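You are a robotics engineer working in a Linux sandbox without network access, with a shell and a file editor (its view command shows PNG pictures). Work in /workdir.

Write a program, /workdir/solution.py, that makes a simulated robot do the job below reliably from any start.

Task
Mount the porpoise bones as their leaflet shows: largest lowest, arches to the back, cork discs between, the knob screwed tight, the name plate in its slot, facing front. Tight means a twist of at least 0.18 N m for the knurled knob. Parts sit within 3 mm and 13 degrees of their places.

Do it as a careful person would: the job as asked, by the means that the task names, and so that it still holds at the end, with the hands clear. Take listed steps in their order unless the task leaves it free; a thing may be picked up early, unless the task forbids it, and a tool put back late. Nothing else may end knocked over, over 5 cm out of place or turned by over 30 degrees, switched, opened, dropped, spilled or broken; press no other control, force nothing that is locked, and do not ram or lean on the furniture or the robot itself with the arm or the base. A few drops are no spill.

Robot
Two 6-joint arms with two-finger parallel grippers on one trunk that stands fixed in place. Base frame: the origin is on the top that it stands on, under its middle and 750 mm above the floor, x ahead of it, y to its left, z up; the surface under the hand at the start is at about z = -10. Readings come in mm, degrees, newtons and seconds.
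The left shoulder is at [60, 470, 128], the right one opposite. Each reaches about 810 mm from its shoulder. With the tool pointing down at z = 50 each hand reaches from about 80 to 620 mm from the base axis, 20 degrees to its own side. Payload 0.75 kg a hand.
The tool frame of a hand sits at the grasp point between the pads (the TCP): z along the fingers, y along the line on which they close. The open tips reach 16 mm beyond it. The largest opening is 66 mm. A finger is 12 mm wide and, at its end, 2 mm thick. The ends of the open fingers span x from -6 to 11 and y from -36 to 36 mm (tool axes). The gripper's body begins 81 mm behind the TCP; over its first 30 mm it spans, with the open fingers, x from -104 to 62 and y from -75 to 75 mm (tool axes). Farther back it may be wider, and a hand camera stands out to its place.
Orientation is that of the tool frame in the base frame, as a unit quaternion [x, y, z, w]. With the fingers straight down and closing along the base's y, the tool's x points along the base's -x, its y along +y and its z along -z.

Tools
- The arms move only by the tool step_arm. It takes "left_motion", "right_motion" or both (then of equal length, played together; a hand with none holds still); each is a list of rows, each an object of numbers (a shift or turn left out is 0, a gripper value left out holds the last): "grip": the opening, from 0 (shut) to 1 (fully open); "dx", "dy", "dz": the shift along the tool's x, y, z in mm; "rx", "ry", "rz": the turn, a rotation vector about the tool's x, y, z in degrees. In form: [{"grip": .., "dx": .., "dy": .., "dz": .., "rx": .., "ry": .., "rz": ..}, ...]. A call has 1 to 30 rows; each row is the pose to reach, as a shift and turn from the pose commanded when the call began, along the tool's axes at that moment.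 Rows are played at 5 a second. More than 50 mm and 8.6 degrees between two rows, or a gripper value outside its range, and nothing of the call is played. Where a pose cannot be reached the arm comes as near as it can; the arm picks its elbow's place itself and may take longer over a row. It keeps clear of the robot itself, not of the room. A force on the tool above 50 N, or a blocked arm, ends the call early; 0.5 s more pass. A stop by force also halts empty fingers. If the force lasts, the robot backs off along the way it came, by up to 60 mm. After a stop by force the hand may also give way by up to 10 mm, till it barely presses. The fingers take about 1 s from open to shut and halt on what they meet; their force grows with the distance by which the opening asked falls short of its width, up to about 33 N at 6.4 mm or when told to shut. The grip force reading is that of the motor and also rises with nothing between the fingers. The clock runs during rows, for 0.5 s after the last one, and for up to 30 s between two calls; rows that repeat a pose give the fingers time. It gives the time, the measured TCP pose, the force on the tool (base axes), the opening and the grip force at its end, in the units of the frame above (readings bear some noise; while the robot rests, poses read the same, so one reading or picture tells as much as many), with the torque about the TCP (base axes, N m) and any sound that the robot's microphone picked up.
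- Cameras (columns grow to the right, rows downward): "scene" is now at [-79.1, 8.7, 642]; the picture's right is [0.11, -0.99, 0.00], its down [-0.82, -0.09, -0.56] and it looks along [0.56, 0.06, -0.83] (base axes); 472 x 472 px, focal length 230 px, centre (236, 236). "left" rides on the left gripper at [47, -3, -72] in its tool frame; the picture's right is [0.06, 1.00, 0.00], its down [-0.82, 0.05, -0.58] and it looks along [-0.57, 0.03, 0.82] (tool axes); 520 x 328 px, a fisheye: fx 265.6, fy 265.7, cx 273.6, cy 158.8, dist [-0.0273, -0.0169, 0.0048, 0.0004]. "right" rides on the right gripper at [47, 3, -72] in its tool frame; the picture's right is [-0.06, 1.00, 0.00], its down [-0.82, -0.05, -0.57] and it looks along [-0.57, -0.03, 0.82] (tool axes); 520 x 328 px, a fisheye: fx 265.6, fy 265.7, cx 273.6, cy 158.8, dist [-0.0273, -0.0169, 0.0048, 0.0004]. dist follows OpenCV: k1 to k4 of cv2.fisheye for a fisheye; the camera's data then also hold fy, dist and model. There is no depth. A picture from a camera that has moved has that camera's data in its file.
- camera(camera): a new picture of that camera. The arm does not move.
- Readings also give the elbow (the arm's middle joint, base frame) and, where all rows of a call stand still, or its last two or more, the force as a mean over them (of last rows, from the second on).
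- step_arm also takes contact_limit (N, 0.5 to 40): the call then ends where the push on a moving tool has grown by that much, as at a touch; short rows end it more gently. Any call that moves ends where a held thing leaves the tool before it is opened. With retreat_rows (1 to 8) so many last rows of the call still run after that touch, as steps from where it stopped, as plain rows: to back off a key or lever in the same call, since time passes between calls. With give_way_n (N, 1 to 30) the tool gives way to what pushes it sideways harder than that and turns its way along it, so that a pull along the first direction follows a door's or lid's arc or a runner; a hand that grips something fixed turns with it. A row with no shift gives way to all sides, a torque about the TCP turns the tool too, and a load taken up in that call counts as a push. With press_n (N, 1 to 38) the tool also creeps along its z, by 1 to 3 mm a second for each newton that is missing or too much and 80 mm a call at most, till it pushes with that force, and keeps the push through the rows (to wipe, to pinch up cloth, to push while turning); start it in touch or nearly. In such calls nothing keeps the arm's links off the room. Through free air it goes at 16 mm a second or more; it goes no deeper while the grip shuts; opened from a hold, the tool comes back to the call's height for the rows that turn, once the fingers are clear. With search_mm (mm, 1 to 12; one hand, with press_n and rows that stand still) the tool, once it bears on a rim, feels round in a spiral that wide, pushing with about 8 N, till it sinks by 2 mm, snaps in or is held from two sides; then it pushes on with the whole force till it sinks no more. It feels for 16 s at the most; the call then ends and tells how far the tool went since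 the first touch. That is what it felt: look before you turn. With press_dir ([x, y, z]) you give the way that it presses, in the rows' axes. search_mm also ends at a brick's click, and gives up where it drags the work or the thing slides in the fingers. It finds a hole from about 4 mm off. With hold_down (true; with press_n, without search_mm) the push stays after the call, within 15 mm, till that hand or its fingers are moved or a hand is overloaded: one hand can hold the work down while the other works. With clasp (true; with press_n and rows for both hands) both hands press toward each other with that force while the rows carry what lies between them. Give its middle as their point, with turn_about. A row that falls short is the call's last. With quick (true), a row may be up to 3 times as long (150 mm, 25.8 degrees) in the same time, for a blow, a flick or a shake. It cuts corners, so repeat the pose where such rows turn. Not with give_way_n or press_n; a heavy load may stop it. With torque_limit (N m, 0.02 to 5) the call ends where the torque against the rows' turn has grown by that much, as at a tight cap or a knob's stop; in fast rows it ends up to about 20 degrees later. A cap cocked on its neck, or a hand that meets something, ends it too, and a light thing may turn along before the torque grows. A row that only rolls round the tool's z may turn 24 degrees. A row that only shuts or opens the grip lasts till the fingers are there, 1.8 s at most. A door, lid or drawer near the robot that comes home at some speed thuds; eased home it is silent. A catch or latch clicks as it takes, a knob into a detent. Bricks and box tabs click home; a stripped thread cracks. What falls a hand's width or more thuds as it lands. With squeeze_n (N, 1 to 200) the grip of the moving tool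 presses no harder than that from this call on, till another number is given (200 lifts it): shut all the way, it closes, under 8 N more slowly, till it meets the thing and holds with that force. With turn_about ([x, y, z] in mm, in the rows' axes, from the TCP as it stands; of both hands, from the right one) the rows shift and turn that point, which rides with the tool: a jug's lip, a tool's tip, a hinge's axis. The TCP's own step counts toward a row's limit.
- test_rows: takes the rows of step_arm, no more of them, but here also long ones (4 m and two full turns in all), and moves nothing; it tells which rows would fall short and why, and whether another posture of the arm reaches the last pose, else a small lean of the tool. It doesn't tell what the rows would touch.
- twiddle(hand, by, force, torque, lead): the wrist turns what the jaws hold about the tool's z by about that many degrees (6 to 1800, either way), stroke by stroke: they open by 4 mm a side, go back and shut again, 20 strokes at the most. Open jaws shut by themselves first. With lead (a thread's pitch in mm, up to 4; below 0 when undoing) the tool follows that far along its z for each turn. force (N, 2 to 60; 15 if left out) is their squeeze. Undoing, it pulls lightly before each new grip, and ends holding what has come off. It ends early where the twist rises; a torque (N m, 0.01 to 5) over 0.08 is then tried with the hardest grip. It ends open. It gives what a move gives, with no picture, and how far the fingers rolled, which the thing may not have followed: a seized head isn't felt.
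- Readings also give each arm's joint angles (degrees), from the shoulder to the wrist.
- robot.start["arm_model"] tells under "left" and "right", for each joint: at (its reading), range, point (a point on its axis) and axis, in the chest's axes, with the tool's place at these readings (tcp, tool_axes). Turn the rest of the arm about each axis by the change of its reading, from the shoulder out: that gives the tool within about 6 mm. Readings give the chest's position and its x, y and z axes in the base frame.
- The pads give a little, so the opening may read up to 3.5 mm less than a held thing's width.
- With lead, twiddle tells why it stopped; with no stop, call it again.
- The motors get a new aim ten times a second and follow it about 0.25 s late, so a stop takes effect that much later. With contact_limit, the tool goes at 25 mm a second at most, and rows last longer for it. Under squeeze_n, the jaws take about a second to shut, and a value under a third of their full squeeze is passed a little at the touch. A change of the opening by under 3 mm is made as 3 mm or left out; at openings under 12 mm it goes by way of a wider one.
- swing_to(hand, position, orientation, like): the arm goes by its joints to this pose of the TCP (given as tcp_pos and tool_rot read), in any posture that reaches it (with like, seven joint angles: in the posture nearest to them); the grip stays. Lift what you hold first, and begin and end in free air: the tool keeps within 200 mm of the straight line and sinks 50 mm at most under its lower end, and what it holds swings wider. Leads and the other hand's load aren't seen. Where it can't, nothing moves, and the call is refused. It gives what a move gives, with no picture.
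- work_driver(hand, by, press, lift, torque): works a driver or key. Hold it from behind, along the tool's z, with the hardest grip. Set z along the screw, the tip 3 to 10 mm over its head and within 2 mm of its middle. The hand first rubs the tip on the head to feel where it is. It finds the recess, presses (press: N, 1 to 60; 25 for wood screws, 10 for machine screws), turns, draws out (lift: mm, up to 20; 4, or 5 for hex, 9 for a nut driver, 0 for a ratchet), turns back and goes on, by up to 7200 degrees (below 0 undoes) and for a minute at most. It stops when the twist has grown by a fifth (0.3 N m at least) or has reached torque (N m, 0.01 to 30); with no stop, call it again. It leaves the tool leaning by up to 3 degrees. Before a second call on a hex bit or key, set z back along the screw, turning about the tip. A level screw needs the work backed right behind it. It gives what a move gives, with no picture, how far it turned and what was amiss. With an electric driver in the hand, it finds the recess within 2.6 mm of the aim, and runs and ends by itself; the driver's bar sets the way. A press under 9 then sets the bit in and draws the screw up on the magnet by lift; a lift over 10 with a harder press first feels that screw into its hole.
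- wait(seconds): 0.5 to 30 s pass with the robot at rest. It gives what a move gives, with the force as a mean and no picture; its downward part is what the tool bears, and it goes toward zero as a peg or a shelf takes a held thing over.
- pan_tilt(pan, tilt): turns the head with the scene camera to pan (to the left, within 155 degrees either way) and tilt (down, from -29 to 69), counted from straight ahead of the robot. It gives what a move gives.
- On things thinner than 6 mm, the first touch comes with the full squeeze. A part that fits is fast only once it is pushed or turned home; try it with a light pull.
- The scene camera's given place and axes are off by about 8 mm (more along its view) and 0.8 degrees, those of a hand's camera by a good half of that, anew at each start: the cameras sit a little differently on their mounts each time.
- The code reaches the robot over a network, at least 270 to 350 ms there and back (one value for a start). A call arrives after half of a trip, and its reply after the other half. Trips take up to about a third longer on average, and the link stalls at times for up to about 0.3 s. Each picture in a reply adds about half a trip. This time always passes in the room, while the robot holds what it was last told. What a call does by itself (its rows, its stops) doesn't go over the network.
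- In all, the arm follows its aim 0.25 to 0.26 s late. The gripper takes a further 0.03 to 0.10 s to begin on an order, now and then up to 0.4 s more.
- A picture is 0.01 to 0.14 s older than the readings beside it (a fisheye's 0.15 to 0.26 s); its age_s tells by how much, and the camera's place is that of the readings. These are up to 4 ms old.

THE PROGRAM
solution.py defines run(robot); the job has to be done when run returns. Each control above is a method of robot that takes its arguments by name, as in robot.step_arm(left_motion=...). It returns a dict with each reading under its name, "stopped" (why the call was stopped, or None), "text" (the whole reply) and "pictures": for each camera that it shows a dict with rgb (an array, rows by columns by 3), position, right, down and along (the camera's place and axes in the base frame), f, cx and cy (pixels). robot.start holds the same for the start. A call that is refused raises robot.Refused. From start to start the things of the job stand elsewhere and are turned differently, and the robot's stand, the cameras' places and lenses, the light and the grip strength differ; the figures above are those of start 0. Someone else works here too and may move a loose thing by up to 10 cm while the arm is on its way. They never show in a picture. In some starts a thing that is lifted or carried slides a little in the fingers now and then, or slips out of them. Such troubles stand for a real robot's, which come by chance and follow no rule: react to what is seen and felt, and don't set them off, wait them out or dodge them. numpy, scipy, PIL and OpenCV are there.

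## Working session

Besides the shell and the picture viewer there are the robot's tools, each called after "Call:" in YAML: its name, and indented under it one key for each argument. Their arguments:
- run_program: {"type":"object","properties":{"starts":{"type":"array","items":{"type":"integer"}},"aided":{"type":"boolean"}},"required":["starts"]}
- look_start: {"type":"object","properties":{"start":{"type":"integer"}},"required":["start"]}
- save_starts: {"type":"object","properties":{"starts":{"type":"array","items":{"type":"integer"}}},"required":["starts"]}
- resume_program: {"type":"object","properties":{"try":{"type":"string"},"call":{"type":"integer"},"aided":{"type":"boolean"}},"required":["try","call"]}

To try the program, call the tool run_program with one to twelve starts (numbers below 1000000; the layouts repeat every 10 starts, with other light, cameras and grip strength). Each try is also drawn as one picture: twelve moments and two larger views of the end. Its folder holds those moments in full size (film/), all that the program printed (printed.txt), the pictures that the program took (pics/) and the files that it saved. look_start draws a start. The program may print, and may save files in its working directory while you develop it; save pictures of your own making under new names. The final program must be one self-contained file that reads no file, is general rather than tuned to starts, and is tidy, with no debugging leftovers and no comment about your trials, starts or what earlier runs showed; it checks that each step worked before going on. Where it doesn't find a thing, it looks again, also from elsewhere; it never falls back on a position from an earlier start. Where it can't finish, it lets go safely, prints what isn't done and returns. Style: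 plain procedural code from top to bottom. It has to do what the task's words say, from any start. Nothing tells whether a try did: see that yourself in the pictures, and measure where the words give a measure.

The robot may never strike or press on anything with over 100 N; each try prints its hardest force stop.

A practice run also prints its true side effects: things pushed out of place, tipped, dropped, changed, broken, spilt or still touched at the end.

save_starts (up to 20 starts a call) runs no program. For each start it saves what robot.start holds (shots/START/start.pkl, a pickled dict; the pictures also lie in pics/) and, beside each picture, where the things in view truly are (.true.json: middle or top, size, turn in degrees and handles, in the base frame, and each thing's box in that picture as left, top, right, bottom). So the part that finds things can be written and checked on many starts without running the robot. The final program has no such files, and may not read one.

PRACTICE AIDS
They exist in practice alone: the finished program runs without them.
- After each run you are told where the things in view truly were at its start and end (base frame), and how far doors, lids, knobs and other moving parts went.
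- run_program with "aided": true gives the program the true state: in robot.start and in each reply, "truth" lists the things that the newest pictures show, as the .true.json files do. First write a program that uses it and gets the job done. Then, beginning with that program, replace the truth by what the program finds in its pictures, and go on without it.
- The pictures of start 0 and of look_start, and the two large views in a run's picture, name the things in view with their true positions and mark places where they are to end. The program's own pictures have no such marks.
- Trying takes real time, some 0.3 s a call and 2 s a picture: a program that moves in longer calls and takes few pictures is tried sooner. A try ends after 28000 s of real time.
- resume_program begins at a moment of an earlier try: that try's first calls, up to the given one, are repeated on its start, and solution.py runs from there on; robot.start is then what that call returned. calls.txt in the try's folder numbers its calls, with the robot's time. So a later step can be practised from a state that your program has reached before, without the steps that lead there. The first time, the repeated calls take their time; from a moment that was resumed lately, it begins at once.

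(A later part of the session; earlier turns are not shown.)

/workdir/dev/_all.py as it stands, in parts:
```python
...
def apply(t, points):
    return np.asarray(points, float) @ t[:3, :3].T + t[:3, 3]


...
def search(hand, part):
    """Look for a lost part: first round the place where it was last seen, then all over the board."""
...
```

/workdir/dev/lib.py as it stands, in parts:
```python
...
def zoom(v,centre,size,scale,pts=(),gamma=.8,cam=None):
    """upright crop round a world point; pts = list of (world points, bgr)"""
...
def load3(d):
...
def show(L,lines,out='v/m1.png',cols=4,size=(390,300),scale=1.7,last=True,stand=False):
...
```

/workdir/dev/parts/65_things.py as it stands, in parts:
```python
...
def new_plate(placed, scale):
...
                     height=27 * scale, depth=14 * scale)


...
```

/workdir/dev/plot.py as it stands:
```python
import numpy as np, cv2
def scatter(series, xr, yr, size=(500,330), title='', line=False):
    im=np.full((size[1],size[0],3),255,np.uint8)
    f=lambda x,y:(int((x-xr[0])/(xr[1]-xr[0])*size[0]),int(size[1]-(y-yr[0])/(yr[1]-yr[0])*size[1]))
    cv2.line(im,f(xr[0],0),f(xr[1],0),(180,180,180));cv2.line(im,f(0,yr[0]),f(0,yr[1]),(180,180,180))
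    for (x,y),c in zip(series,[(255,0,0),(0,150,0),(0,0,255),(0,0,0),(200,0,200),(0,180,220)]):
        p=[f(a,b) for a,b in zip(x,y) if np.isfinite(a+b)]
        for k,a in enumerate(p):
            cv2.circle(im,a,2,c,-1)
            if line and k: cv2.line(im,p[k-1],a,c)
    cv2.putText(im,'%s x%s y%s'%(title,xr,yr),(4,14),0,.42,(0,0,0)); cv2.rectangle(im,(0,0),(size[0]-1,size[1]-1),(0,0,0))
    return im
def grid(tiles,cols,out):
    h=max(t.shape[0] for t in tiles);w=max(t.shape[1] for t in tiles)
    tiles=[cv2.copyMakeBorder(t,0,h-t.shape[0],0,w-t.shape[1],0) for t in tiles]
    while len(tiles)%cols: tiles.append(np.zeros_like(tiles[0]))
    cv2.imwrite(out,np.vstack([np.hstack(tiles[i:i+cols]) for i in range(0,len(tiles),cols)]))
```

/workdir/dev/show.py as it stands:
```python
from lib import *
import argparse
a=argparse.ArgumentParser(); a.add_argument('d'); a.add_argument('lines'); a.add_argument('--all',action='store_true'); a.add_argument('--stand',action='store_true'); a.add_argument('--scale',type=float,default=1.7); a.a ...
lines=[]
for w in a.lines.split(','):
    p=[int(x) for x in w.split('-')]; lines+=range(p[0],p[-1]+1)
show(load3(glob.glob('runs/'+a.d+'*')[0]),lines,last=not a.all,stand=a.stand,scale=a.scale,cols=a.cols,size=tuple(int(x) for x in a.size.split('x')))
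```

View /workdir/v/m2.png

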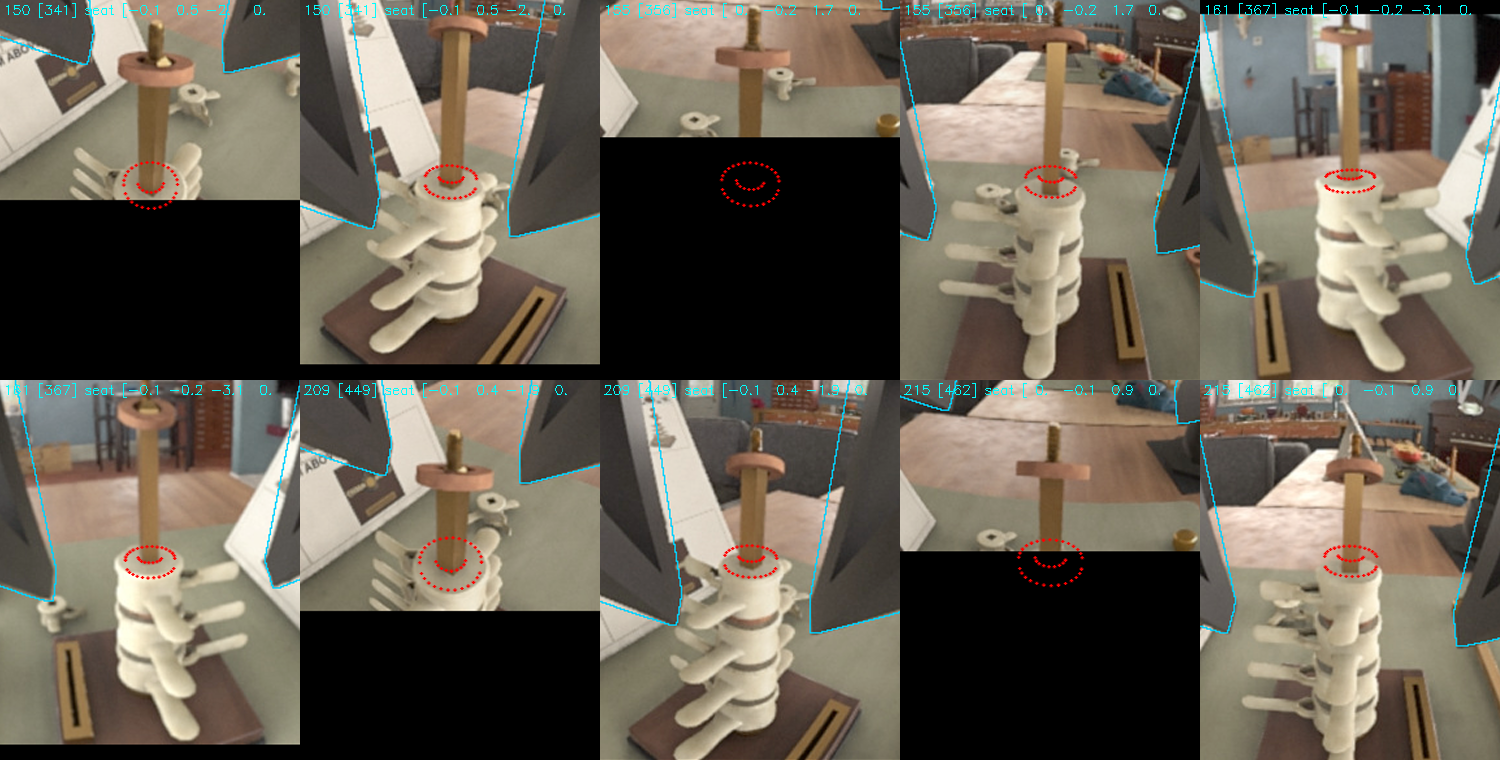

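View /workdir/v/m1.png

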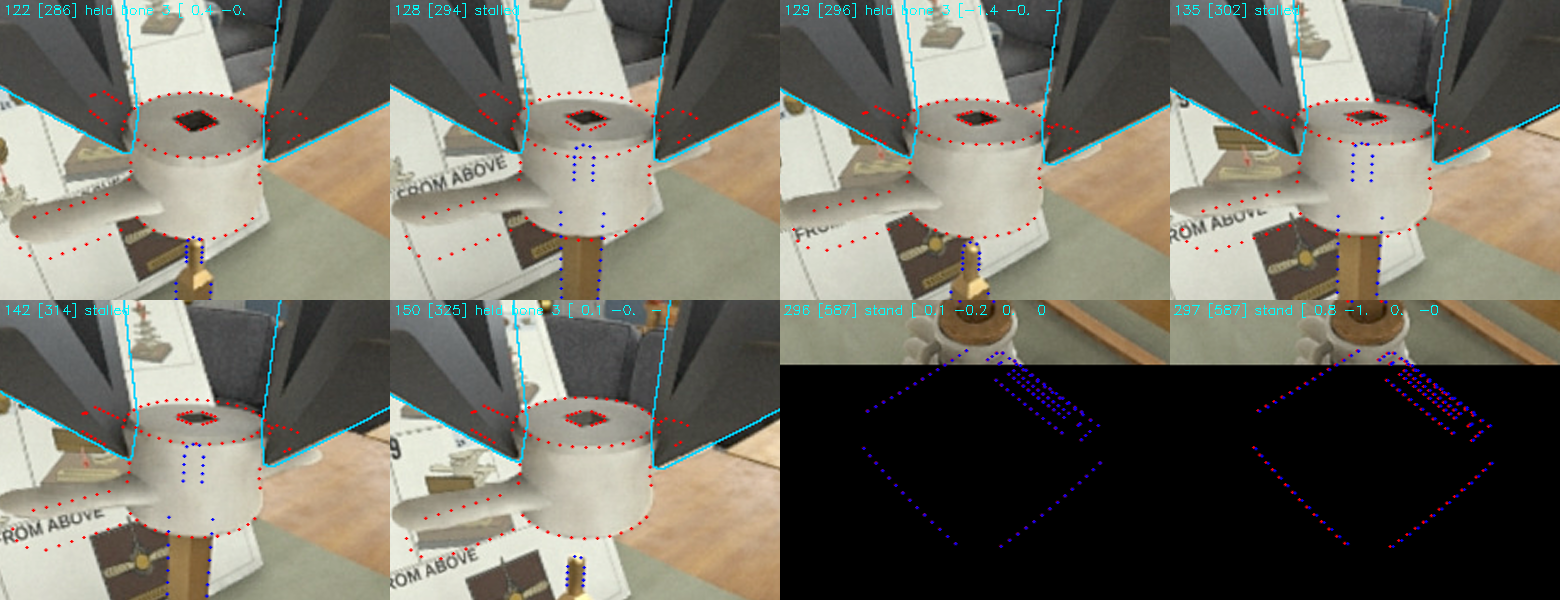

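```bash
cd /workdir && cat > dev/t27.py <<'E'
import re,sys,glob,numpy as np
np.set_printoptions(precision=1,suppress=True,linewidth=200)
rows=[]
for f in sys.argv[1:]:
    name=None; cur=None
    for l in open(f+'/log.txt'):
        m=re.search(r'take (bone \d|cork disc \d|knob) (\w+)',l)
        if m: name=m.group(1); hand=m.group(2); k=0
        if ' stop ' in l and 'stopped' in l: break
        m=re.search(r'\]   down (\d+) \[(.*)\]',l)
        if m and name!='knob':
            if m.group(1)=='6': cur=dict(f=f[-7:],name=name,hand=hand,k=k,d={}); rows.append(cur); k+=1
            cur['d'][int(m.group(1))]=np.array(m.group(2).split(),float)
first=[r for r in rows if r['k']==0 and 20 in r['d']]
def st(r): return min(v[2] for d,v in r['d'].items() if 20<=d<=32)
for kind in ('bone','cork'):
    F=[r for r in first if kind in r['name']]
    print(kind,len(F),'stalls',sum(st(r)<-5.5 for r in F))
    e=np.array([np.linalg.norm(r['d'][13][:2]) for r in F]); s=np.array([st(r)<-5.5 for r in F])
    for a,b in ((0,.7),(.7,1.2),(1.2,1.8),(1.8,9)): print('  ',a,b,((e>=a)&(e<b)).sum(),s[(e>=a)&(e<b)].sum())
    for r in F:
        if st(r)<-5.5: print('   ',r['f'],r['name'],r['hand'],*[r['d'][d] for d in list(r['d'])[:5]])
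A=np.array([[r['d'][d] for d in (6,13,20)] for r in first])
print(A.mean(0),A.std(0)); print([np.corrcoef(A[:,0,k],A[:,1,k])[0,1] for k in range(3)],[np.corrcoef(A[:,2,k],A[:,1,k])[0,1] for k in range(3)])
E
python dev/t27.py runs/018_start3? runs/019_start4?; python dev/show.py 019_start47 123,130 --stand --scale 7 --size 600x500 --cols 2 >/dev/null; python - <<'E'
import sys; sys.path.insert(0,'/workdir/dev')
from lib import *
L=load3('runs/019_start47')
T=[]
for e in L['events']:
    if e['line']+1 in (129,122,136):
        v=e['views'][-1]; P,sz=e['stand']
        T.append(zoom(v,apply(P,(0,0,163*sz[0])),(400,420),6,[]))
tiles(T,3,'v/m1.png')
E
```

```text
bone 107 stalls 5
   0 0.7 53 3
   0.7 1.2 47 1
   1.2 1.8 5 0
   1.8 9 2 1
    start31 bone 6 left [-0.  -0.   2.1] [ 0.   0.2 -1.8] [ 0.3 -0.9 -6.6] [ -1.    0.3 -13.2]
    start32 bone 6 left [-0.3 -0.2 -2.6] [-0.2  0.3 -1.1] [ 0.5 -0.  -5.9] [ 0.4 -0.4  1.9] [ 0.3 -0.3 -2.8]
    start34 bone 3 right [ 0.5 -0.1  0.4] [ 0.5 -0.2  0.1] [-0.9 -0.8 -2.1] [-2.  -1.7 -6.8] [-0.9 -0.8 -2.7]
    start41 bone 5 left [-0.4 -0.3 -0.9] [ 0.1  0.7 -1. ] [-0.6 -0.1 -5.7] [-0.3 -0.6  0.7] [ 0.  -1.   0.6]
    start47 bone 3 left [ 0.2  1.1 -2.9] [ 0.6  2.  -0.3] [-1.   1.  -4.7] [ -2.4   2.2 -11.2]
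cork 87 stalls 11
   0 0.7 43 6
   0.7 1.2 36 4
   1.2 1.8 8 1
   1.8 9 0 0
    start31 cork disc 1 left [0.2 0.1 1.7] [ 0.2 -0.1  1.6] [-0.2  0.3 -2.9] [-0.3  1.1 -8.1]
    start31 cork disc 3 right [ 0.2 -0.3 -1.2] [-0.  -0.3  0.5] [ 0.3 -0.7 -4.1] [-0.1 -0.8 -8.6]
    start31 cork disc 5 right [ 0.5 -0.4 -0.8] [-0.  -0.2  0. ] [ 0.1 -0.9 -3.3] [-0.4 -0.8 -7.9]
    start33 cork disc 1 left [-0.2  0.2 -0.9] [-0.4  0.3  1.6] [-0.2  0.3 -0.6] [-0.   1.5 -6.5] [-0.1 -0.1 -0.5]
    start40 cork disc 1 left [-1.   0.3  1. ] [-1.4  0.8 -3.2] [-0.9  0.8 -1.4] [-0.6  0.5 -6.9] [ -1.1   4.  -18.6]
    start40 cork disc 3 right [ 0.5 -0.1  0.4] [ 0.5 -0.6  0.1] [ 0.8 -1.1 -5.3] [ 0.3 -0.9 -8.4]
    start40 cork disc 4 right [ 0.2 -0.2  1.1] [-0.4 -1.   0.2] [ 0.5 -0.5 -4.2] [ 0.1 -0.6 -8.1]
    start40 cork disc 5 right [-0.6 -0.2  1.8] [-0.6  0.6 -1.7] [ 0.5 -0.8 -4.1] [-0.4 -1.8 -8.1]
    start44 cork disc 3 left [-0.2 -0.   0.4] [-0.  -0.4  0.6] [-0.1  0.1 -1. ] [ 0.2  0.  -7. ]
    start44 cork disc 4 left [ 0.4 -0.5 -3.1] [-0.4 -0.4 -1.9] [-0.1 -0.4 -3.6] [ 0.1  0.8 -7.1]
    start47 cork disc 1 left [-0.5  0.8 -0.2] [-0.4  0.6 -1.5] [ 0.1 -0.3  0.3] [ 0.2  0.7 -6.3] [0.  0.2 0.8]
[[-0.   0.  -0. ]
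 [-0.1  0.   0.2]
 [-0.1 -0.  -0.6]] [[0.6 0.5 1.4]
 [0.5 0.6 1.3]
 [0.4 0.5 1.9]]
[np.float64(0.3998570459410873), np.float64(0.5225073560843105), np.float64(0.25362256686273105)] [np.float64(0.09819044870551316), np.float64(0.3205688450115673), np.float64(0.3999338851821006)]
```

View /workdir/v/m1.png

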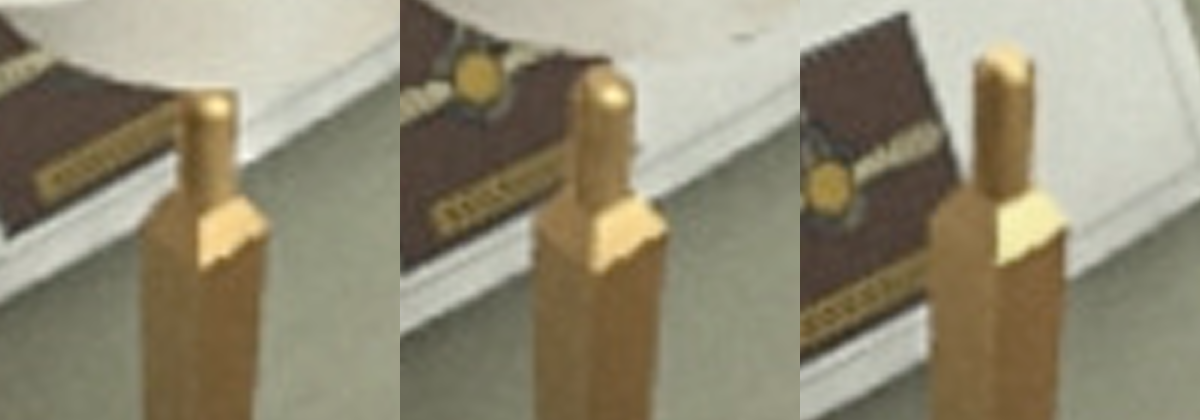

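```bash
cd /workdir && f(){ grep -n "" runs/019_start$1/log.txt | awk -F'[][]' -v a=$2 -v b=$3 '$2>=a && $2<=b' | cut -c1-130; echo; }; f 47 815 910; python - <<'E'
import sys; sys.path.insert(0,'/workdir/dev')
from lib import *
L=load3('runs/019_start47')
print([t for n,_,r in L['replies'] for t in r.get('truth',[]) if 'plate' in t['name']][-1])
ls=[i+1 for i,l in enumerate(L['lines']) if 'name plate' in l and 830<int(l[1:l.index(']')])<880]
show(L,[295]+ls,stand=True,scale=1.6,size=(380,280))
E
sed -n '/^def measure(/,$p' dev/parts/65_things.py
```

```text
386:[816] measure name plate 1 [-0.8 -0.5  0.4 -0.  -0.   0. ] 0.70
387:[816] read [117.7  11.1   0.    0. ]
388:[816] plan name plate 11.33 right []
389:[816] take name plate right 89.67 35.00
390:[822] measure name plate 2 [ 1.7  1.9 -2.   0.  -0.  -0.7] 0.71
391:[827] measure name plate 3 [-0.1 -0.   0.1 -0.   0.  -0. ] 0.77
392:[827] measure name plate 1 [-0.2 -0.  -0.   0.   0.   0. ] 0.82
393:[834] before closing [-0.7 -0.9 -0.3  0.  -0.1  0.2]
394:[836] stop right stopped in row 8 (right hand): the held thing left the tool; the commanded pose is now the measured one [0.1,
395:[837] TROUBLE the right arm stopped: stopped in row 8 (right hand): the held thing left the tool; the commanded pose is now th
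396:[837] checkpoint trouble
397:[845] TROUBLE the left hand did not get to its place
398:[845] checkpoint trouble
399:[852] stand [ 0.1 -0.3  0.   0.   0.   0. ] 0.50
400:[852] stand [ 0.  0. -0.  0.  0.  0.] 0.50
401:[867] find name plate 0.75 [137.4 146.6  33.4] -2.25 [-0. -0.  1.] 15.84
402:[867] checkpoint name plate
403:[872] stand [ 0.1 -0.1  0.   0.   0.   0. ] 0.53
404:[872] stand [ 0.  0. -0.  0.  0.  0.] 0.58
405:[875] measure name plate 1 [ 3.1 -0.8 -4.8  0.1  0.1  0.4] 0.50
406:[875] TROUBLE the name plate is not where it was
407:[875] checkpoint trouble
408:[882] stand [-0.2 -0.1  0.  -0.  -0.  -0.1] 0.57
409:[882] stand [-0. -0.  0. -0. -0. -0.] 0.58
410:[897] find name plate 0.80 [137.5 146.3  32.8] -2.65 [-0. -0.  1.] 16.77
411:[897] checkpoint name plate
412:[902] stand [ 0.1  0.1 -0.   0.   0.   0. ] 0.58
413:[902] stand [-0. -0.  0. -0. -0. -0.] 0.56
414:[905] measure name plate 1 [ -3.8   1.   -1.5  -3.   -1.2 -10.9] 0.73
415:[905] read [23.3  6.   0.   0. ]
416:[905] plan name plate 11.09 right []
417:[905] take name plate right 75.75 24.52
418:[909] measure name plate 1 [-1.   0.  -0.4  0.  -1.5  8. ] 0.27
419:[909] TROUBLE the name plate is not where it was
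420:[909] checkpoint trouble

{'name': 'name plate', 'centre': [140.0, 145.0, 22.0], 'size': [64.0, 4.0, 27.0], 'yaw': -91.0, 'tilt': 8, 'foot_top_z': [4.0, 39.0]}
def measure(part, views, shift, lean, turn, any_edge=0.0):
    """Correct a resting part's pose from the pictures; False if they do not show it there."""
    shape, sizes, placed = part["shape"], part["sizes"], part["pose"]
    any_edge = 0.4 if part["kind"] == "plate" else any_edge
    placed, _, share = fit(shape, placed, sizes, looseness(part, placed, shift, lean, turn), views,
                           search=int(np.clip(4 * shift, 4, 14)), any_edge=any_edge)
    if lean and rests_level(part, placed):
        placed, _, share = fit(shape, levelled(placed), sizes, looseness(part, placed, 0.7, 0, 1), views,
                               search=4, any_edge=any_edge)
    debug("measure", part["name"], len(views), gap(part["pose"], placed), share, views=views, placed=placed, thing=part)
    if share > 0.52:
        part["pose"] = placed
    return share > 0.52


def in_fingers(hand, part):
    """Whether the shut fingers stand as far apart as the part is wide."""
    return abs(arms[hand]["width"] - part["width"] + 1) < min(4, part["width"] / 2.2)


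def measure_held(hand, view, shift=0.3):
    """Correct the place of the held part between the fingers."""
    arm = arms[hand]
    part, fits = arm["held"], []
    for *slack, search in ((shift, shift, shift, 4), (2.5, 6, 5, 14)):
        spread = looseness(part, pose(), *slack)
        if part["kind"] == "plate":
            pinched = np.abs(part["in hand"][1, :3]).round()
            spread = np.maximum(0.3, np.append(1 - pinched, 1.5 * pinched) * spread)
        fits.append(fit(part["shape"], part["in hand"], part["sizes"], spread, [view], [arm["mount"]], search, 0.4))
    placed, _, share = fits[int(fits[1][2] > max(fits[0][2] + 0.1, 0.55))]
    debug("held", part["name"], gap(part["in hand"], placed), fits[0][2], fits[1][2], views=[view], placed=tool_pose(hand, view["q"]) @ placed, thing=part)
    if share < (0.25 if part["kind"] == "plate" else 0.45) or not in_fingers(hand, part):
        raise Trouble(f"the {part['name']} is not between the fingers as it should be")
    part["in hand"] = placed


def move_stand(placed):
    """Note that the stand, with all that it carries, is now at this pose."""
    stand = world["stand"]
    for part in world["mounted"]:
        part["pose"] = placed @ inv(stand["pose"]) @ part["pose"]
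    stand["pose"] = placed


def measure_stand(views, shift=1.5, turn=1.5):
    """Follow the stand on the board; False if the pictures do not show it there."""
    stand = world["stand"]
    placed, _, share = fit(stand_edges, stand["pose"], stand["sizes"], [shift, shift, 0, 0, 0, turn], views,
                           search=int(np.clip(5 * shift, 4, 14)))
    debug("stand", gap(stand["pose"], placed), share, views=views, placed=placed, thing=stand)
    if share > 0.35:
        move_stand(placed)
    return share > 0.35


def is_free(hand, goal, opening, margin, points):
    """Whether the hand can stand at the goal with that much room round it."""
    q = posture(hand, goal)
    return q is not None and path_room(hand, q[None], points, opening)[0] >= margin


def peek(hand, point, stances):
    """A list with a picture of the point from the first free stance (heading, pitch, distance), if any."""
    points = obstacles()
    for yaw, pitch, distance in stances:
        goal = tool_at(point, yaw, pitch) @ pose((0.25 * distance, 0, -distance))
        if is_free(hand, goal, arms[hand]["width"], 12, points):
            travel(hand, goal)
            return [look(hand)]
    return []


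def natural(hand, point):
    """The heading at which the arm reaches a point most easily."""
    return heading(point - arms[hand]["point"][0])


def nearer_hand(point):
    """The hand on the point's side of the stand."""
    return HANDS[int(point[1] < on_rod(0)[1, 3] + 20)]


def on_rod(top, yaw=0.0):
    """The pose of a part on the rod with its top face at that height over the stand's block."""
    return world["stand"]["pose"] @ pose(UP * top, UP * yaw)


def near_rod(part):
    return part["pose"] is not None and np.linalg.norm((inv(on_rod(0)) @ part["pose"])[:2, 3]) < 10


def tip_height():
    return ROD_TIP * world["stand"]["sizes"][0]


def yaw_of(tool):
    """The heading along which a tool points, or would point if it were pitched up."""
    return heading(tool[:3, 1]) - 90


def look_at_stand(hand, stances):
    """Pictures of the rod from stances given as height, heading toward the middle, pitch and distance."""
    yaw, views = heading(world["stand"]["pose"][:3, 0]), []
    for height, turn, pitch, distance in stances:
        views += peek(hand, on_rod(height)[:3, 3], [(yaw - SIDE[hand] * (turn + more), pitch, distance + far)
                                                    for far in (0, 30, 60) for more in (0, 15, -15, 30, -30)])
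    return views


def study_stand(views):
    """Measure the stand closely with both hands, from low down and from by the rod's tip."""
    stand, high = world["stand"], tip_height() - 20
    for hand in HANDS:
        make_way(hand)
        views = views + look_at_stand(hand, [(10, 20, 25, 110), (10, 80, 30, 110), (high, 80, 30, 60), (high, 25, 30, 60)])
    placed, _, share = fit(stand_edges, stand["pose"], stand["sizes"], [1, 1, 1, 0.2, 0.2, 0.5, 0.01], views, search=4)
    debug("study stand", gap(stand["pose"], placed), share)
    if share < 0.35:
        raise Trouble("the stand is not where it was")
    move_stand(placed)
```

View /workdir/v/m1.png

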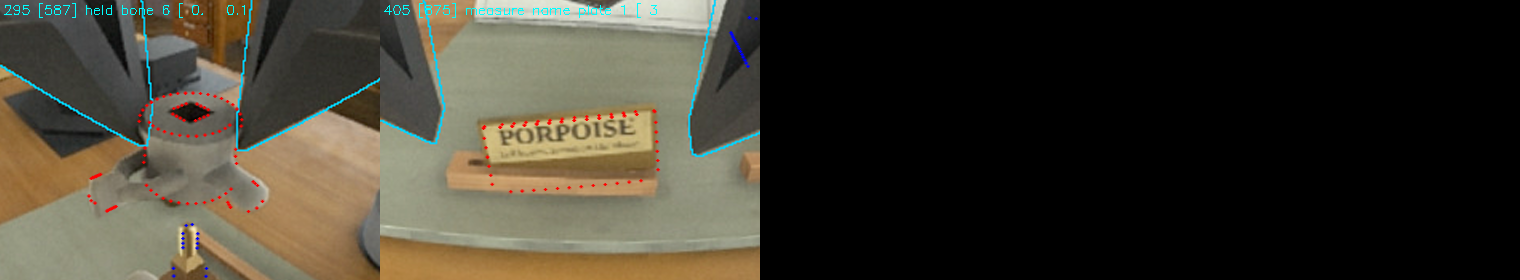

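```bash
cd /workdir && sed -n '/^def box_edges/,/^def stand_edges/p;/^def plate_edges/,$p' dev/parts/57_shapes.py | head -60; sed -n '/^def new_plate/,/^def measure(/p' dev/parts/65_things.py; sed -n '/^def ways_to_lie/,$p' dev/parts/67_find.py
```

```text
def plate_edges(sizes, eye):
    """The second size is how much of the plate's foot a holder hides, the third the worth of that holder's edges."""
    half = sizes[0] * np.array([2, 32.8, 13.5])
    parts = []
    for face in pose(-half * UP, [(0, 0, 0), (180, 0, 0), (90, 0, 0), (-90, 0, 0), (0, 90, 0), (0, -90, 0)]):
        (x, y, z), (u, v, w) = np.abs(half @ face[:3, :3]), (eye - face[:3, 3]) @ face[:3, :3]
        seen = (w > z) * (1 - 0.7 * np.array([u < -x, v < -y, u > x, v > y]))
        parts.append(moved(oblong(-x, x, -y, y, z, (2 + int(y / 3), 2 + int(x / 3)), WARM, seen, 0.07), face))
    edges = np.vstack(parts)
    edges[:, 9] *= edges[:, [2, 5]].min(1) > sizes[1] - 2 * half[2] - 0.1
    return np.vstack([edges, holder_edges(0, -2 * half[2], sizes[0], eye, WARM, sizes[2])])


def stand_edges(sizes, eye):
    """The origin is on the rod's axis, level with the top of the wooden block.
    The second size is the height up to which parts hide the rod."""
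    scale, hidden = sizes
    eye, tip = eye / scale, ROD_TIP
    facing = (eye[0] < -62, eye[1] < -60, eye[0] > 52, eye[1] > 60)
    parts = [oblong(-61.2, 51.5, -59, 59, -0.5, (14, 14), WARM, [not f for f in facing]),
             oblong(-62.2, 52.3, -59.9, 59.9, -12, (14, 14), WARM, facing), holder_edges(SLOT_X, 0, 1, eye, LIGHT),
             oblong(SLOT_X - 2.07, SLOT_X + 2.07, -33.2, 33.2, SLOT_TOP, (12, 2), -LIGHT)]
    heights = np.linspace(15, tip - 17, 36)
    parts += [tube(heights[:, None] * UP, 3.78 * np.abs(unit(eye[:2])).sum(), WARM, heights[:-1] > hidden / scale),
              tube(np.linspace(tip - 10, tip - 1.5, 5)[:, None] * UP, 2.2, WARM, hidden / scale < tip),
              rim(2.2, tip - 1, eye, WARM, -1, -0.2 if hidden / scale < tip else -1, 1, 6)]
    edges = np.vstack(parts)
    edges[:, [0, 1, 2, 3, 4, 5, 10]] *= scale
    return edges


def new_plate(placed, scale):
    return new_thing("name plate", placed, scale * grid([-2, 2], np.linspace(-32.8, 32.8, 12), [0, -13.5, -27]),
                     kind="plate", shape=plate_edges, sizes=np.array([scale, SLOT_TOP * scale, 1]), width=4 * scale,
                     height=27 * scale, depth=14 * scale)


def up_of(t):
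    """The direction, along one of the pose's own axes, that points most nearly up."""
    return np.sign(t[2, :3]) * (np.arange(3) == np.abs(t[2, :3]).argmax())


def lean_of(t):
    return math.degrees(math.acos(min(1.0, t[2, :3] @ up_of(t))))


def righting(up):
    """The least turn that makes a direction point up."""
    return pose(turn=Rotation.align_vectors([UP], [up])[0].as_rotvec(degrees=True))


def levelled(t):
    return pose(t[:3, 3]) @ righting(t[:3, :3] @ up_of(t)) @ pose(-t[:3, 3]) @ t


def rests_level(part, placed):
    """Whether the pose leans by no more than the pictures can tell for such a part."""
    return lean_of(placed) < {"bone": 2.6, "plate": 5}.get(part["kind"], 9)


def at_rest(part, up):
    """The part's pose on the board, over the base's origin, with its direction up pointing upward."""
    return raised(righting(up), world["floor"] - (part["points"] @ up).min())


def middle_of(part):
    return apply(part["pose"], part["points"].mean(0))


def on_rail(disc):
    height = disc["pose"][2, 3] - disc["height"] - world["floor"]
    return abs(height - RAIL_TOP * disc["sizes"][0]) < 4 and rests_level(disc, disc["pose"])


def looseness(part, placed, shift, lean, turn):
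    """The spread for a fit from the pose placed; a round part shows no turn about its axis."""
    turns = np.where(up_of(placed), turn, lean) * [1, 1, part["kind"] not in ROUND]
    return [shift] * 3 + turns.tolist()


def measure(part, views, shift, lean, turn, any_edge=0.0):
def ways_to_lie(part):
    """The poses in which the part can rest, each with the turns that look different."""
    upright, on_side = at_rest(part, UP), at_rest(part, np.array([1, 0, 0]))
    if part["kind"] == "bone":
        return [(raised(upright, -1.5), range(0, 360, 8))]
    if part["kind"] == "plate":
        return [(rest, range(-90, 90, 5)) for rest in (upright, raised(on_side, 2), at_rest(part, np.array([0, 1, 0])))]
    ways = [(raised(upright, height * part["sizes"][0]), [0]) for height in (0, RAIL_TOP, -BOARD_TOP)]
    return ways + [(on_side, range(0, 360, 15)), (at_rest(part, -UP), [0])] * (part["kind"] == "knob")


def has_room(part, placed, others):
    """Whether the part can lie there without being in the stand's block or in the middle of one of the other parts."""
    middle = middle_of(dict(part, pose=placed))
    x, y, z = apply(inv(on_rod(0)), middle) / part["sizes"][0]
    in_stand = math.hypot(x, y) < 16 or (-66 < x < 56 and abs(y) < 64 and z < (SLOT_TOP if x < -42 and abs(y) < 40 else 0))
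    return not in_stand and all(np.linalg.norm(middle_of(other) - middle) > 16 for other in others)


def find_part(part, maps, last=()):
    """Find a part on the bird's-eye maps or at its last pose; False if it does not show."""
    kind, shape, sizes = part["kind"], part["shape"], part["sizes"]
    others = [other for other in world["things"] if "kind" in other and other is not part and other["pose"] is not None]
    guesses = [guess for rest, yaws in ways_to_lie(part) for guess in [
        guess for guess in likely_places(maps, shape, sizes, rest, yaws, 20) if has_room(part, guess[1], others)][:5]]
    best, part["pose"] = 0.66 if kind == "plate" else 0.55, None
    for placed in [*last, *(guess for _, guess in sorted(guesses, key=lambda guess: -guess[0]))]:
        views = views_on(maps["views"], placed[:3, 3])
        for lean, ranks in ((9, 0), (4, 0.6)):
            spread = looseness(part, placed, 2.5, lean, 5) + [0, ranks] * (kind == "bone")
            placed, found, share = fit(shape, placed, sizes, spread, views, any_edge=0.4 * (kind == "plate"))
        LOG.setdefault("tried", []).append((part["name"], placed, share))  # DEBUG
        if share > best and abs(found[-1] - sizes[-1]) < 0.45 and has_room(part, placed, others):
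            best, part["pose"] = share, levelled(placed) if rests_level(part, placed) else placed
        if best > (0.7 if kind in ("bone", "disc") else 0.85):
            break
    part["read"] = False
    debug("find", part["name"], best, *([] if part["pose"] is None else [part["pose"][:3, 3], heading(part["pose"][:3, 0]), up_of(part["pose"]), lean_of(part["pose"])]))
    return part["pose"] is not None


# Where the left hand takes its pictures of the whole board: x, y, z, heading toward the middle, pitch.
OUTLOOKS = [(150, 330, 270, 0, -10), (280, 330, 260, 10, -10), (400, 350, 285, 80, 0), (300, 200, 275, 20, 0),
            (230, 90, 275, 0, 0), (140, 140, 275, 20, -5), (180, 160, 280, 100, 10), (220, 120, 290, 70, 35),
            (280, 80, 300, 45, 35), (210, 40, 290, 10, 15), (200, 280, 280, 45, 20), (200, 250, 230, 60, 50),
            (160, 230, 220, -20, 25), (160, 260, 130, 10, 30), (190, 280, 130, 45, 35), (280, 300, 130, 80, 30),
            (250, 280, 130, 120, 0), (250, 280, 130, 50, 0), (250, 280, 130, -20, 0), (160, 260, 200, 0, -15)]


def sweep_board(turn):
    """Pictures of the whole board by both hands, with their headings changed by turn."""
    views = []
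    for hand in HANDS:
        make_way(hand)
        set_opening(hand, FULL_OPENING)
        for x, y, z, yaw, pitch in OUTLOOKS:
            goal = tool_at((x, SIDE[hand] * y, z), -SIDE[hand] * (yaw + turn), pitch)
            if is_free(hand, goal, FULL_OPENING, 15, obstacles()):
                travel(hand, goal)
                views.append(look(hand))
    return views


def search(hand, part):
    """Look for a lost part: first round the place where it was last seen, then all over the board."""
    views, last = [], [] if part["pose"] is None else [part["pose"]]
    set_opening(hand, FULL_OPENING)
    if last:
        place, part["pose"] = np.append(middle_of(part)[:2], world["floor"] + 10), None
        yaw = natural(hand, place)
        for ahead, aside, turn in ((0, 0, 0), (-50, 50, -40), (50, 50, -25), (70, 0, 0),
                                   (50, -50, 25), (-50, -50, 40), (-80, 0, 0)):
            views += peek(hand, place + ahead * flat(yaw) + aside * flat(yaw + 90),
                          [(yaw + turn, pitch, far) for far in (130, 170, 220, 260) for pitch in (-10, 0, 10, 20)])
    for turn in (None, 0, 20):
        if turn is not None:
            views = sweep_board(turn)
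        LOG.setdefault("searches", []).append((part["name"], views))  # DEBUG
        if views and find_part(part, {"views": views}, last):
            return
    raise Trouble(f"the {part['name']} was not found")


def check_stand(hand):
    """See where the stand is now; if it has left its place, look for it all over the board."""
    stand = world["stand"]
    make_way(hand)
    set_opening(hand, FULL_OPENING)
    views = look_at_stand(hand, [(10, 20, 25, 130), (10, 80, 30, 130)])
    if measure_stand(views, 3, 3) and measure_stand(views, 1, 1):
        return
    for turn in (0, 20):
        views = sweep_board(turn)
        found = find_stand({"views": views}, stand["sizes"][:1], [stand["pose"][2, 3]], stand["sizes"][1])
        if found:
            move_stand(found[0])
            return study_stand(views)
    raise Trouble("the stand was not found")


def note_rests(discs, plate):
    """Note the rail under the discs and the plate's holder, to keep clear of them."""
    scale = plate["sizes"][0]
    row = np.array([disc["pose"][:3, 3] for disc in discs if disc["pose"] is not None and on_rail(disc)])
    if len(row) > 1:
        along = np.linalg.svd(row - row.mean(0))[2][0]
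        reach = (row - row.mean(0)) @ along
        new_thing("rail", pose(row.mean(0), UP * heading(along)),
                  grid(np.arange(reach.min() - 28, reach.max() + 30, 4), scale * np.array([-5.5, 5.5]), [-4.8 * scale]))
    if plate["pose"] is not None:
        new_thing("holder", plate["pose"], scale * grid([-8, 8], np.arange(-41, 42, 4), [-19]))


def survey():
    """Calibrate the arms and find all things. Returns the parts in the order of their mounting."""
    for hand in HANDS:
        follow(hand, [arms[hand]["q"] + [0, -6, 0, 0, 0, 0], posture(hand, home(hand))], 32)
        rest_here(hand)
    views, found = [], None
    for turn in (0, 20, -20):
        fresh = sweep_board(turn)
        views += fresh
        LOG["survey"] = views  # DEBUG
        matches, maps = matched_rays(views), {"views": fresh}
        calibrate(views, matches)
        found = find_stand(maps, (0.92, 0.98, 1.04, 1.10, 1.16), (10, 20, 30), 0)
        if found:
            break
    else:
        raise Trouble("the stand was not found")
    placed, scale = found
    world["stand"], world["floor"] = new_stand(placed, scale), placed[2, 3] + BOARD_TOP * scale
    new_thing("leaflet", pose(), leaflet_points(surface_points(views, matches)))
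    bones = [new_bone(None, scale, rank) for rank in range(6)]
    discs = [new_disc(None, scale, number) for number in range(1, 6)]
    knob, plate = new_knob(None, scale), new_plate(None, scale)
    for part in bones + [knob] + discs + [plate]:
        find_part(part, maps)
    note_rests(discs, plate)
    study_stand(fresh)
    return bones[:1] + [part for pair in zip(discs, bones[1:]) for part in pair] + [knob, plate]
```

```bash
cd /workdir && cat dev/parts/55_fit.py; sed -n '1,/^def ways_to_lie/p' dev/parts/67_find.py
```

```text
# ---------------------------------------------------------------- fitting outlines to pictures

PALE = np.array([0.0, 0.35, 0.65])    # colour weights that make bone stand out,
WARM = np.array([1.0, -0.2, -0.8])    # brass, cork and wood,
LIGHT = np.array([0.5, 0.5, 0.0])     # and any face against a dark hole


def curve(points, contrast, seen=True, bulge=0.0):
    """Edge pieces along a line of points. The side that contrast favours lies to the left as
    seen from the camera; a rounded edge shows bulge mm to the right of its line."""
    count = len(points) - 1
    return np.column_stack([points[:-1], points[1:], np.broadcast_to(contrast, (count, 3)),
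                            np.broadcast_to(seen, count), np.broadcast_to(bulge, count)])


def line(a, b, count, contrast, seen=True, bulge=0.0):
    return curve(np.linspace(a, b, count + 1), contrast, seen, bulge)


def colours(view):
    if "smooth" not in view:
        view["smooth"] = cv2.GaussianBlur(view["rgb"], (0, 0), 0.7)
    return view["smooth"]


def edge_places(shape, placed, sizes, view, camera):
    """The shape's edge pieces, with their middles, left normals and lengths in the picture."""
    t = inv(camera) @ placed
    edges = shape(sizes, inv(t)[:3, 3])
    ends = apply(t, edges[:, :6].reshape(-1, 2, 3))
    middle = ends.mean(1)
    across = np.cross(middle, ends[:, 1] - ends[:, 0])
    across *= edges[:, 10:] / (np.linalg.norm(across, axis=1, keepdims=True) + 1e-9)
    uv = pixels(view, ends + across[:, None])
    along = uv[:, 1] - uv[:, 0]
    length = np.linalg.norm(along, axis=1) + 1e-9
    return edges, uv.mean(1), along[:, ::-1] * [1, -1] / length[:, None], length


def edge_strength(view, edges, middle, left, length, offsets, any_edge):
    """How plainly each piece's edge shows at each offset along its normal, from 0 to 1."""
    steps = np.arange(offsets[0] - 1, offsets[-1] + 1.1, 0.5)
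    uv = middle[:, None] + left[:, None] * steps[:, None]
    aside = (left[:, ::-1] * [1, -1] * np.clip(length / 3, 0.6, 3)[:, None])[:, None]
    rgb = sum(sample(colours(view), uv + k * aside).astype(float) for k in (-1, 0, 1)) / 3
    change = rgb[:, 4:] - rgb[:, :-4]
    rise = np.maximum(np.einsum("nkc,nc->nk", change, edges[:, 6:9]),
                      any_edge * np.linalg.norm(change, axis=2))
    clear = sample(clear_part(view), uv, cv2.INTER_NEAREST)
    return rise / (rise + 14) * np.minimum(clear[:, 4:], clear[:, :-4])


def best_shift(jac, strength, offsets, spread):
    """Search the unknowns at random, in ever narrower rounds, for where most edges show."""
    rng, rows = np.random.default_rng(0), np.arange(len(jac))
    mean, root = np.zeros(len(spread)), np.diag(spread)
    for blur in (5, 4, 3, 2, 1.5):
        soft = ndimage.gaussian_filter1d(strength, blur, axis=1, mode="constant")
        tries = mean + rng.standard_normal((1200, len(spread))) @ root.T
        columns = np.clip(np.round(2 * (tries @ jac.T - offsets[0])), 0, len(offsets) - 1).astype(int)
        score = soft[rows, columns].mean(1) - 0.002 * ((tries / spread) ** 2).sum(1)
        elite = tries[np.argsort(-score)[:30]]
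        mean = elite[:6].mean(0)
        root = np.linalg.cholesky(np.atleast_2d(np.cov(elite.T)) + np.diag((0.03 * spread) ** 2))
    return mean


def fit(shape, placed, sizes, spread, views, cameras=None, search=8, any_edge=0.0):
    """Fit a shape's pose and sizes to the pictures, starting from a guess with the given spread
    (shifts, turns, sizes); any_edge is the worth of edges whose colours are not as expected.
    Returns the pose, the sizes and the share of edges found."""
    cameras = [camera_of(view) for view in views] if cameras is None else cameras
    spread = np.pad(np.array(spread, float), (0, 6 + len(sizes) - len(spread)))
    free = np.flatnonzero(spread)
    slack = np.concatenate([spread[free], np.full(2 * len(views), 0.5 if len(views) > 1 else 0.01)])
    x, share = np.zeros(len(slack)), 0.0

    def state(values):
        full = np.zeros(len(spread))
        full[free] = values[:len(free)]
        return placed @ pose(full[:3], full[3:6]), sizes + full[6:]

    for turn, width in enumerate((search, min(search, 5), 3, 2, 2)):
        offsets, parts = np.arange(-width, width + 0.1, 0.5), []
        for k, (view, camera) in enumerate(zip(views, cameras)):
            edges, middle, left, length = edge_places(shape, *state(x), view, camera)
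            own = slice(len(free) + 2 * k, len(free) + 2 * k + 2)
            jac = np.zeros((len(edges), len(x)))
            for n, nudge in enumerate(np.eye(len(x))[:len(free)] * 0.01):
                jac[:, n] = ((edge_places(shape, *state(x + nudge), view, camera)[1] - middle) * left).sum(1) / 0.01
            jac[:, own], middle = left, middle + x[own]
            near = middle[:, None] + left[:, None] * [[-1.5], [1.5]]
            keep = (edges[:, 9] > 0) & (length > 0.5) & sample(clear_part(view), near, cv2.INTER_NEAREST).all(1)
            if keep.any():
                strength = edge_strength(view, edges[keep], middle[keep], left[keep], length[keep], offsets, any_edge)
                parts.append((jac[keep], strength, edges[keep, 9] * np.minimum(length[keep] / 4, 1)))
        if sum(len(part[0]) for part in parts) < 12:
            return placed, sizes, 0.0
        jac, strength, worth = (np.concatenate(column) for column in zip(*parts))
        if turn == 0:
            x[:len(free)] = best_shift(jac[:, :len(free)], strength * worth[:, None], offsets, spread[free])
            continue
        rows = np.arange(len(jac))
        peak = (strength * np.exp(-0.5 * (offsets / width) ** 2))[:, 1:-1].argmax(1) + 1
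        before, top, after = (strength[rows, peak + k] for k in (-1, 0, 1))
        miss = offsets[peak] + np.clip(0.25 * (after - before) / np.maximum(2 * top - before - after, 1e-3), -0.5, 0.5)
        step = np.zeros(len(x))
        for scale in (width / 2, width / 3, width / 3):
            weight = 4 * worth * top ** 2 / (1 + ((miss - jac @ step) / scale) ** 2) ** 2
            step = np.linalg.solve((jac.T * weight) @ jac + np.diag(slack ** -2.0),
                                   jac.T @ (weight * miss) - x / slack ** 2)
        x += step
        share = np.average((np.abs(miss - jac @ step) < 1) & (top > 0.3), weights=worth)
    return *state(x), share



# ---------------------------------------------------------------- finding the things

CELL = 1.5                                                           # mm per pixel of a bird's-eye map
MAP_X, MAP_Y = np.arange(30, 640, CELL), np.arange(-500, 500, CELL)


def surface_points(views, matches):
    """Where the matched rays meet, for those that meet well and have neighbours."""
    cameras = np.array([camera_of(view) for view in views])[matches[:, :2].astype(int)]
    a, b = (np.einsum("nij,nj->ni", cameras[:, k, :3, :3], matches[:, 2 + 3 * k:5 + 3 * k]) for k in (0, 1))
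    base, normal = cameras[:, 1, :3, 3] - cameras[:, 0, :3, 3], np.cross(a, b)
    sine = np.linalg.norm(normal, axis=1) + 1e-9
    reach = (np.cross(base, b) * normal).sum(1) / sine ** 2
    good = (sine > 0.2) & (reach > 100) & (np.abs((base * normal).sum(1)) / sine < 0.004 * reach)
    points = (cameras[:, 0, :3, 3] + reach[:, None] * a)[good]
    points = points[(points[:, 0] > 100) & (points[:, 0] < 800) & (np.abs(points[:, 1]) < 450) & (points[:, 2] > -50)]
    return points[cKDTree(points).query(points, 3)[0][:, 2] < 12]


def leaflet_points(points):
    """Points all over the leaflet's face: the largest steep plane that rises from the board."""
    points, rng, best = points[points[:, 2] > world["floor"] + 40], np.random.default_rng(0), []
    for _ in range(300 if len(points) > 20 else 0):
        a, b, c = points[rng.choice(len(points), 3, replace=False)]
        normal = unit(np.cross(b - a, c - a) + 1e-9)
        near = points[np.abs((points - a) @ normal) < 4]
        if abs(normal[2]) < 0.6 and len(near) > len(best):
            best = near
    if len(best) < 20:
        return points
    middle = best.mean(0)
    normal = np.linalg.svd(best - middle, full_matrices=False)[2][2]
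    across = unit(np.cross(UP, normal))
    slope = np.cross(normal, across) / np.cross(normal, across)[2]
    first, last = np.percentile((best - middle) @ across, [0.5, 99.5])
    spots = grid(np.arange(first - 45, last + 55, 12), np.arange(world["floor"], best[:, 2].max() + 25, 12), [0])
    return middle + spots[:, :1] * across + (spots[:, 1:2] - middle[2]) * slope


def birds_eye(views, height):
    """The level plane at that height as most of the steep pictures show it."""
    points, layers = grid(MAP_X, MAP_Y, [height]).astype(np.float32).reshape(len(MAP_X), -1, 3), []
    count = np.zeros(points.shape[:2], int)
    for view in views:
        camera = camera_of(view)
        sight = points - camera[:3, 3].astype(np.float32)
        uv = pixels(view, sight @ camera[:3, :3].astype(np.float32))
        shown = (sample(clear_part(view), uv, cv2.INTER_NEAREST) > 0) & (
            np.hypot(sight[..., 0], sight[..., 1]) < -1.1 * sight[..., 2])
        layers.append(np.where(shown[..., None], sample(view["rgb"], uv), 255).astype(np.uint8))
        count += shown
    return np.take_along_axis(np.sort(layers, 0), (np.maximum(count - 1, 0) // 2)[None, ..., None], 0)[0]


def edge_map(maps, level, contrast, direction):
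    """How plainly the bird's-eye map at a level shows an edge of that contrast and direction."""
    if level not in maps:
        maps[level] = cv2.GaussianBlur(birds_eye(maps["views"], level).astype(np.float32), (0, 0), 0.9)
    if (level, contrast, direction) not in maps:
        slope = np.stack(np.gradient(maps[level] @ np.float32(contrast)), -1)
        size = np.linalg.norm(slope, axis=-1) + 1e-6
        agree = np.maximum(slope @ np.float32(flat(direction)[:2]) / size, 0) ** 3
        maps[level, contrast, direction] = np.pad(100 * agree * size / (size + 3), 80).astype(np.uint8)
    return maps[level, contrast, direction]


def likely_places(maps, shape, sizes, rest, yaws, count):
    """The scores and poses at which the shape, shifted and turned on the level from the pose rest, suits the maps."""
    edges = moved(shape(np.array(sizes), apply(inv(rest), [1, 1, 2000])), rest)
    edges = edges[(edges[:, 9] > 0.3) & (np.abs(edges[:, 5] - edges[:, 2]) < 0.5 + 0.3 * np.linalg.norm(
        edges[:, 3:5] - edges[:, :2], axis=1)) & (edges[:, 2] < 100)]
    levels = np.round(edges[:, 2] / 5) * 5
    best = np.zeros((len(MAP_X), len(MAP_Y)), np.uint16)
    best_yaw = np.zeros(best.shape)
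    for yaw in yaws:
        a, b = (apply(pose(turn=UP * yaw), edges[:, k:k + 3]) for k in (0, 3))
        left = unit(np.cross(UP, b - a))
        cells = np.round(((a + b) / 2 - left * edges[:, 10:]) / CELL).astype(int) + 80
        score = np.zeros_like(best)
        for (i, j, _), level, edge, normal in zip(cells, levels, edges, left):
            shown = edge_map(maps, level, tuple(edge[6:9]), round(heading(normal) / 30) % 12 * 30)
            score += shown[i:i + len(MAP_X), j:j + len(MAP_Y)]
        best_yaw[score > best], best = yaw, np.maximum(best, score)
    peaks = np.argwhere(best == ndimage.maximum_filter(best, 15))
    peaks = peaks[np.argsort(best[tuple(peaks.T)])[::-1][:count]]
    return [(best[i, j] / len(edges), pose((MAP_X[i], MAP_Y[j], 0), UP * best_yaw[i, j]) @ rest) for i, j in peaks]


def views_on(views, point, count=14):
    """The nearest pictures that show the point from above."""
    ranked = []
    for view in views:
        camera = camera_of(view)
        uv = pixels(view, apply(inv(camera), point + ring(15, 0, 6)))
        sight = camera[:3, 3] - point
        if sample(clear_part(view), uv[None], cv2.INTER_NEAREST).all() and unit(sight)[2] > 0.5:
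            ranked.append((np.linalg.norm(sight), view))
    return [view for _, view in sorted(ranked, key=lambda pair: pair[0])[:count]]


def find_stand(maps, scales, tops, hidden):
    """The stand's pose and scale, or None if the maps do not show it."""
    guesses = [(score, placed, scale) for scale in scales for top in tops
               for score, placed in likely_places(maps, stand_edges, [scale, 0], pose(UP * top), range(-40, 41, 4), 2)]
    fits = [fit(stand_edges, placed, np.array([scale, hidden]), [2.5, 2.5, 4, 0, 0, 2, 0.03 * (len(scales) > 1)],
                views_on(maps["views"], placed[:3, 3], 20))
            for _, placed, scale in sorted(guesses, key=lambda guess: -guess[0])[:3]]
    placed, sizes, share = max(fits, key=lambda found: found[2])
    debug("find stand", placed[:3, 3], sizes[0], share)
    return (placed, sizes[0]) if share > 0.45 else None


def ways_to_lie(part):
```

```bash
cd /workdir && grep -n -A9 "^def holder_edges" dev/parts/57_shapes.py; cat dev/ed.py; cat dev/t19.py | head -40; grep -n "restore" dev/x*.py | head
```

```text
82:def holder_edges(middle, foot, scale, eye, contrast, worth=1.0):
83-    """The outline of a slotted block that holds the name plate."""
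84-    x, y = 7.8 * scale, 40.5 * scale
85-    facing = np.array([eye[0] < middle - x, eye[1] < -y, eye[0] > middle + x, eye[1] > y])
86-    return np.vstack([oblong(middle - x, middle + x, -y, y, foot + SLOT_TOP * scale, (12, 3), contrast, worth * ~facing),
87-                      oblong(middle - x, middle + x, -y, y, foot, (12, 3), contrast, worth * facing)])
88-
89-
90-def plate_edges(sizes, eye):
91-    """The second size is how much of the plate's foot a holder hides, the third the worth of that holder's edges."""
def edit(p,*pairs):
    p='/workdir/dev/parts/'+p; s=open(p).read()
    for a,b in pairs:
        assert a in s,(p,a); s=s.replace(a,b)
    open(p,'w').write(s)
def between(p,a,b,new):
    p='/workdir/dev/parts/'+p; s=open(p).read(); i=s.index(a); j=s.index(b,i) if b else len(s)
    open(p,'w').write(s[:i]+new+s[j:])
from lib import *
def build(run):
    V=load_survey(run); maps={'views':V}; LOG['lines'].clear(); f='dev/world_%s.pkl'%run
    if os.path.exists(f): placed,s,Lp,F=pickle.load(open(f,'rb'))
    else: (placed,s),F=find_stand(maps,(0.92,0.98,1.04,1.10,1.16),(10,20,30),0),None
    world["stand"], world["floor"] = new_stand(placed, s), placed[2, 3] + BOARD_TOP * s
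    if F is None: Lp=leaflet_points(surface_points(V,matched_rays(V)))
    new_thing('leaflet',pose(),Lp)
    bones=[new_bone(None,s,k) for k in range(6)]; discs=[new_disc(None,s,k+1) for k in range(5)]; knob,plate=new_knob(None,s),new_plate(None,s)
    for p in bones+[knob]+discs+[plate]:
        if F is None: find_part(p,maps)
        else: p['pose']=F[p['name']]
    if F is None: print(' '.join(l.split(' [')[0].split()[-1]+'/'+l.split()[-1][:-3] for l in LOG['lines'][1:]),LOG['lines'][-1][20:])
    pickle.dump((placed,s,Lp,{t['name']:t['pose'] for t in world['things']}),open(f,'wb'))
    note_rests(discs,plate)
    return bones[:1]+[p for pair in zip(discs,bones[1:]) for p in pair]+[knob,plate]
if __name__=='__main__':
  for run in [SETS[int(a)] for a in sys.argv[1:]]:
    order=build(run); out=[]; t0=time.time()
    import lib; lib.take=lambda *a:None
    lib.set_down=lambda h,P:p.update(pose=P)
    for p,f in zip(order,[threading_plan]*11+[knob_plan,plate_plan]):
        LOG['plans']=[]; c,h,g,*t=f(p); w=''
        if c>15 and restage(p,f,c): w='R%.0f%s>'%(c,p['pose'][:2,3].round()); LOG['plans']=[]; c,h,g,*t=f(p)
        out.append('%s%s%.0f'%(w,(h or '-')[0],c)+(str(t) if len(t)>1 else '')+''.join(' %d %d %.1f'%x[2:] for x in sorted(LOG['plans'])[:1]))
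        world['stand']['sizes'][1]+=p['height']; p['pose']=on_rod(world['stand']['sizes'][1]); world['mounted'].append(p)
    print(run,' '.join(out),[(h,np.array(min(x[:1]+x[2:] for x in LOG['holds']+[(99,h)] if x[1]==h)).round().tolist()) for h in HANDS],LOG.pop('holds')[:0],round(time.time()-t0))
dev/x4.py:2:    restore(robot, "/workdir/runs/015_start10/state584.pkl")
```

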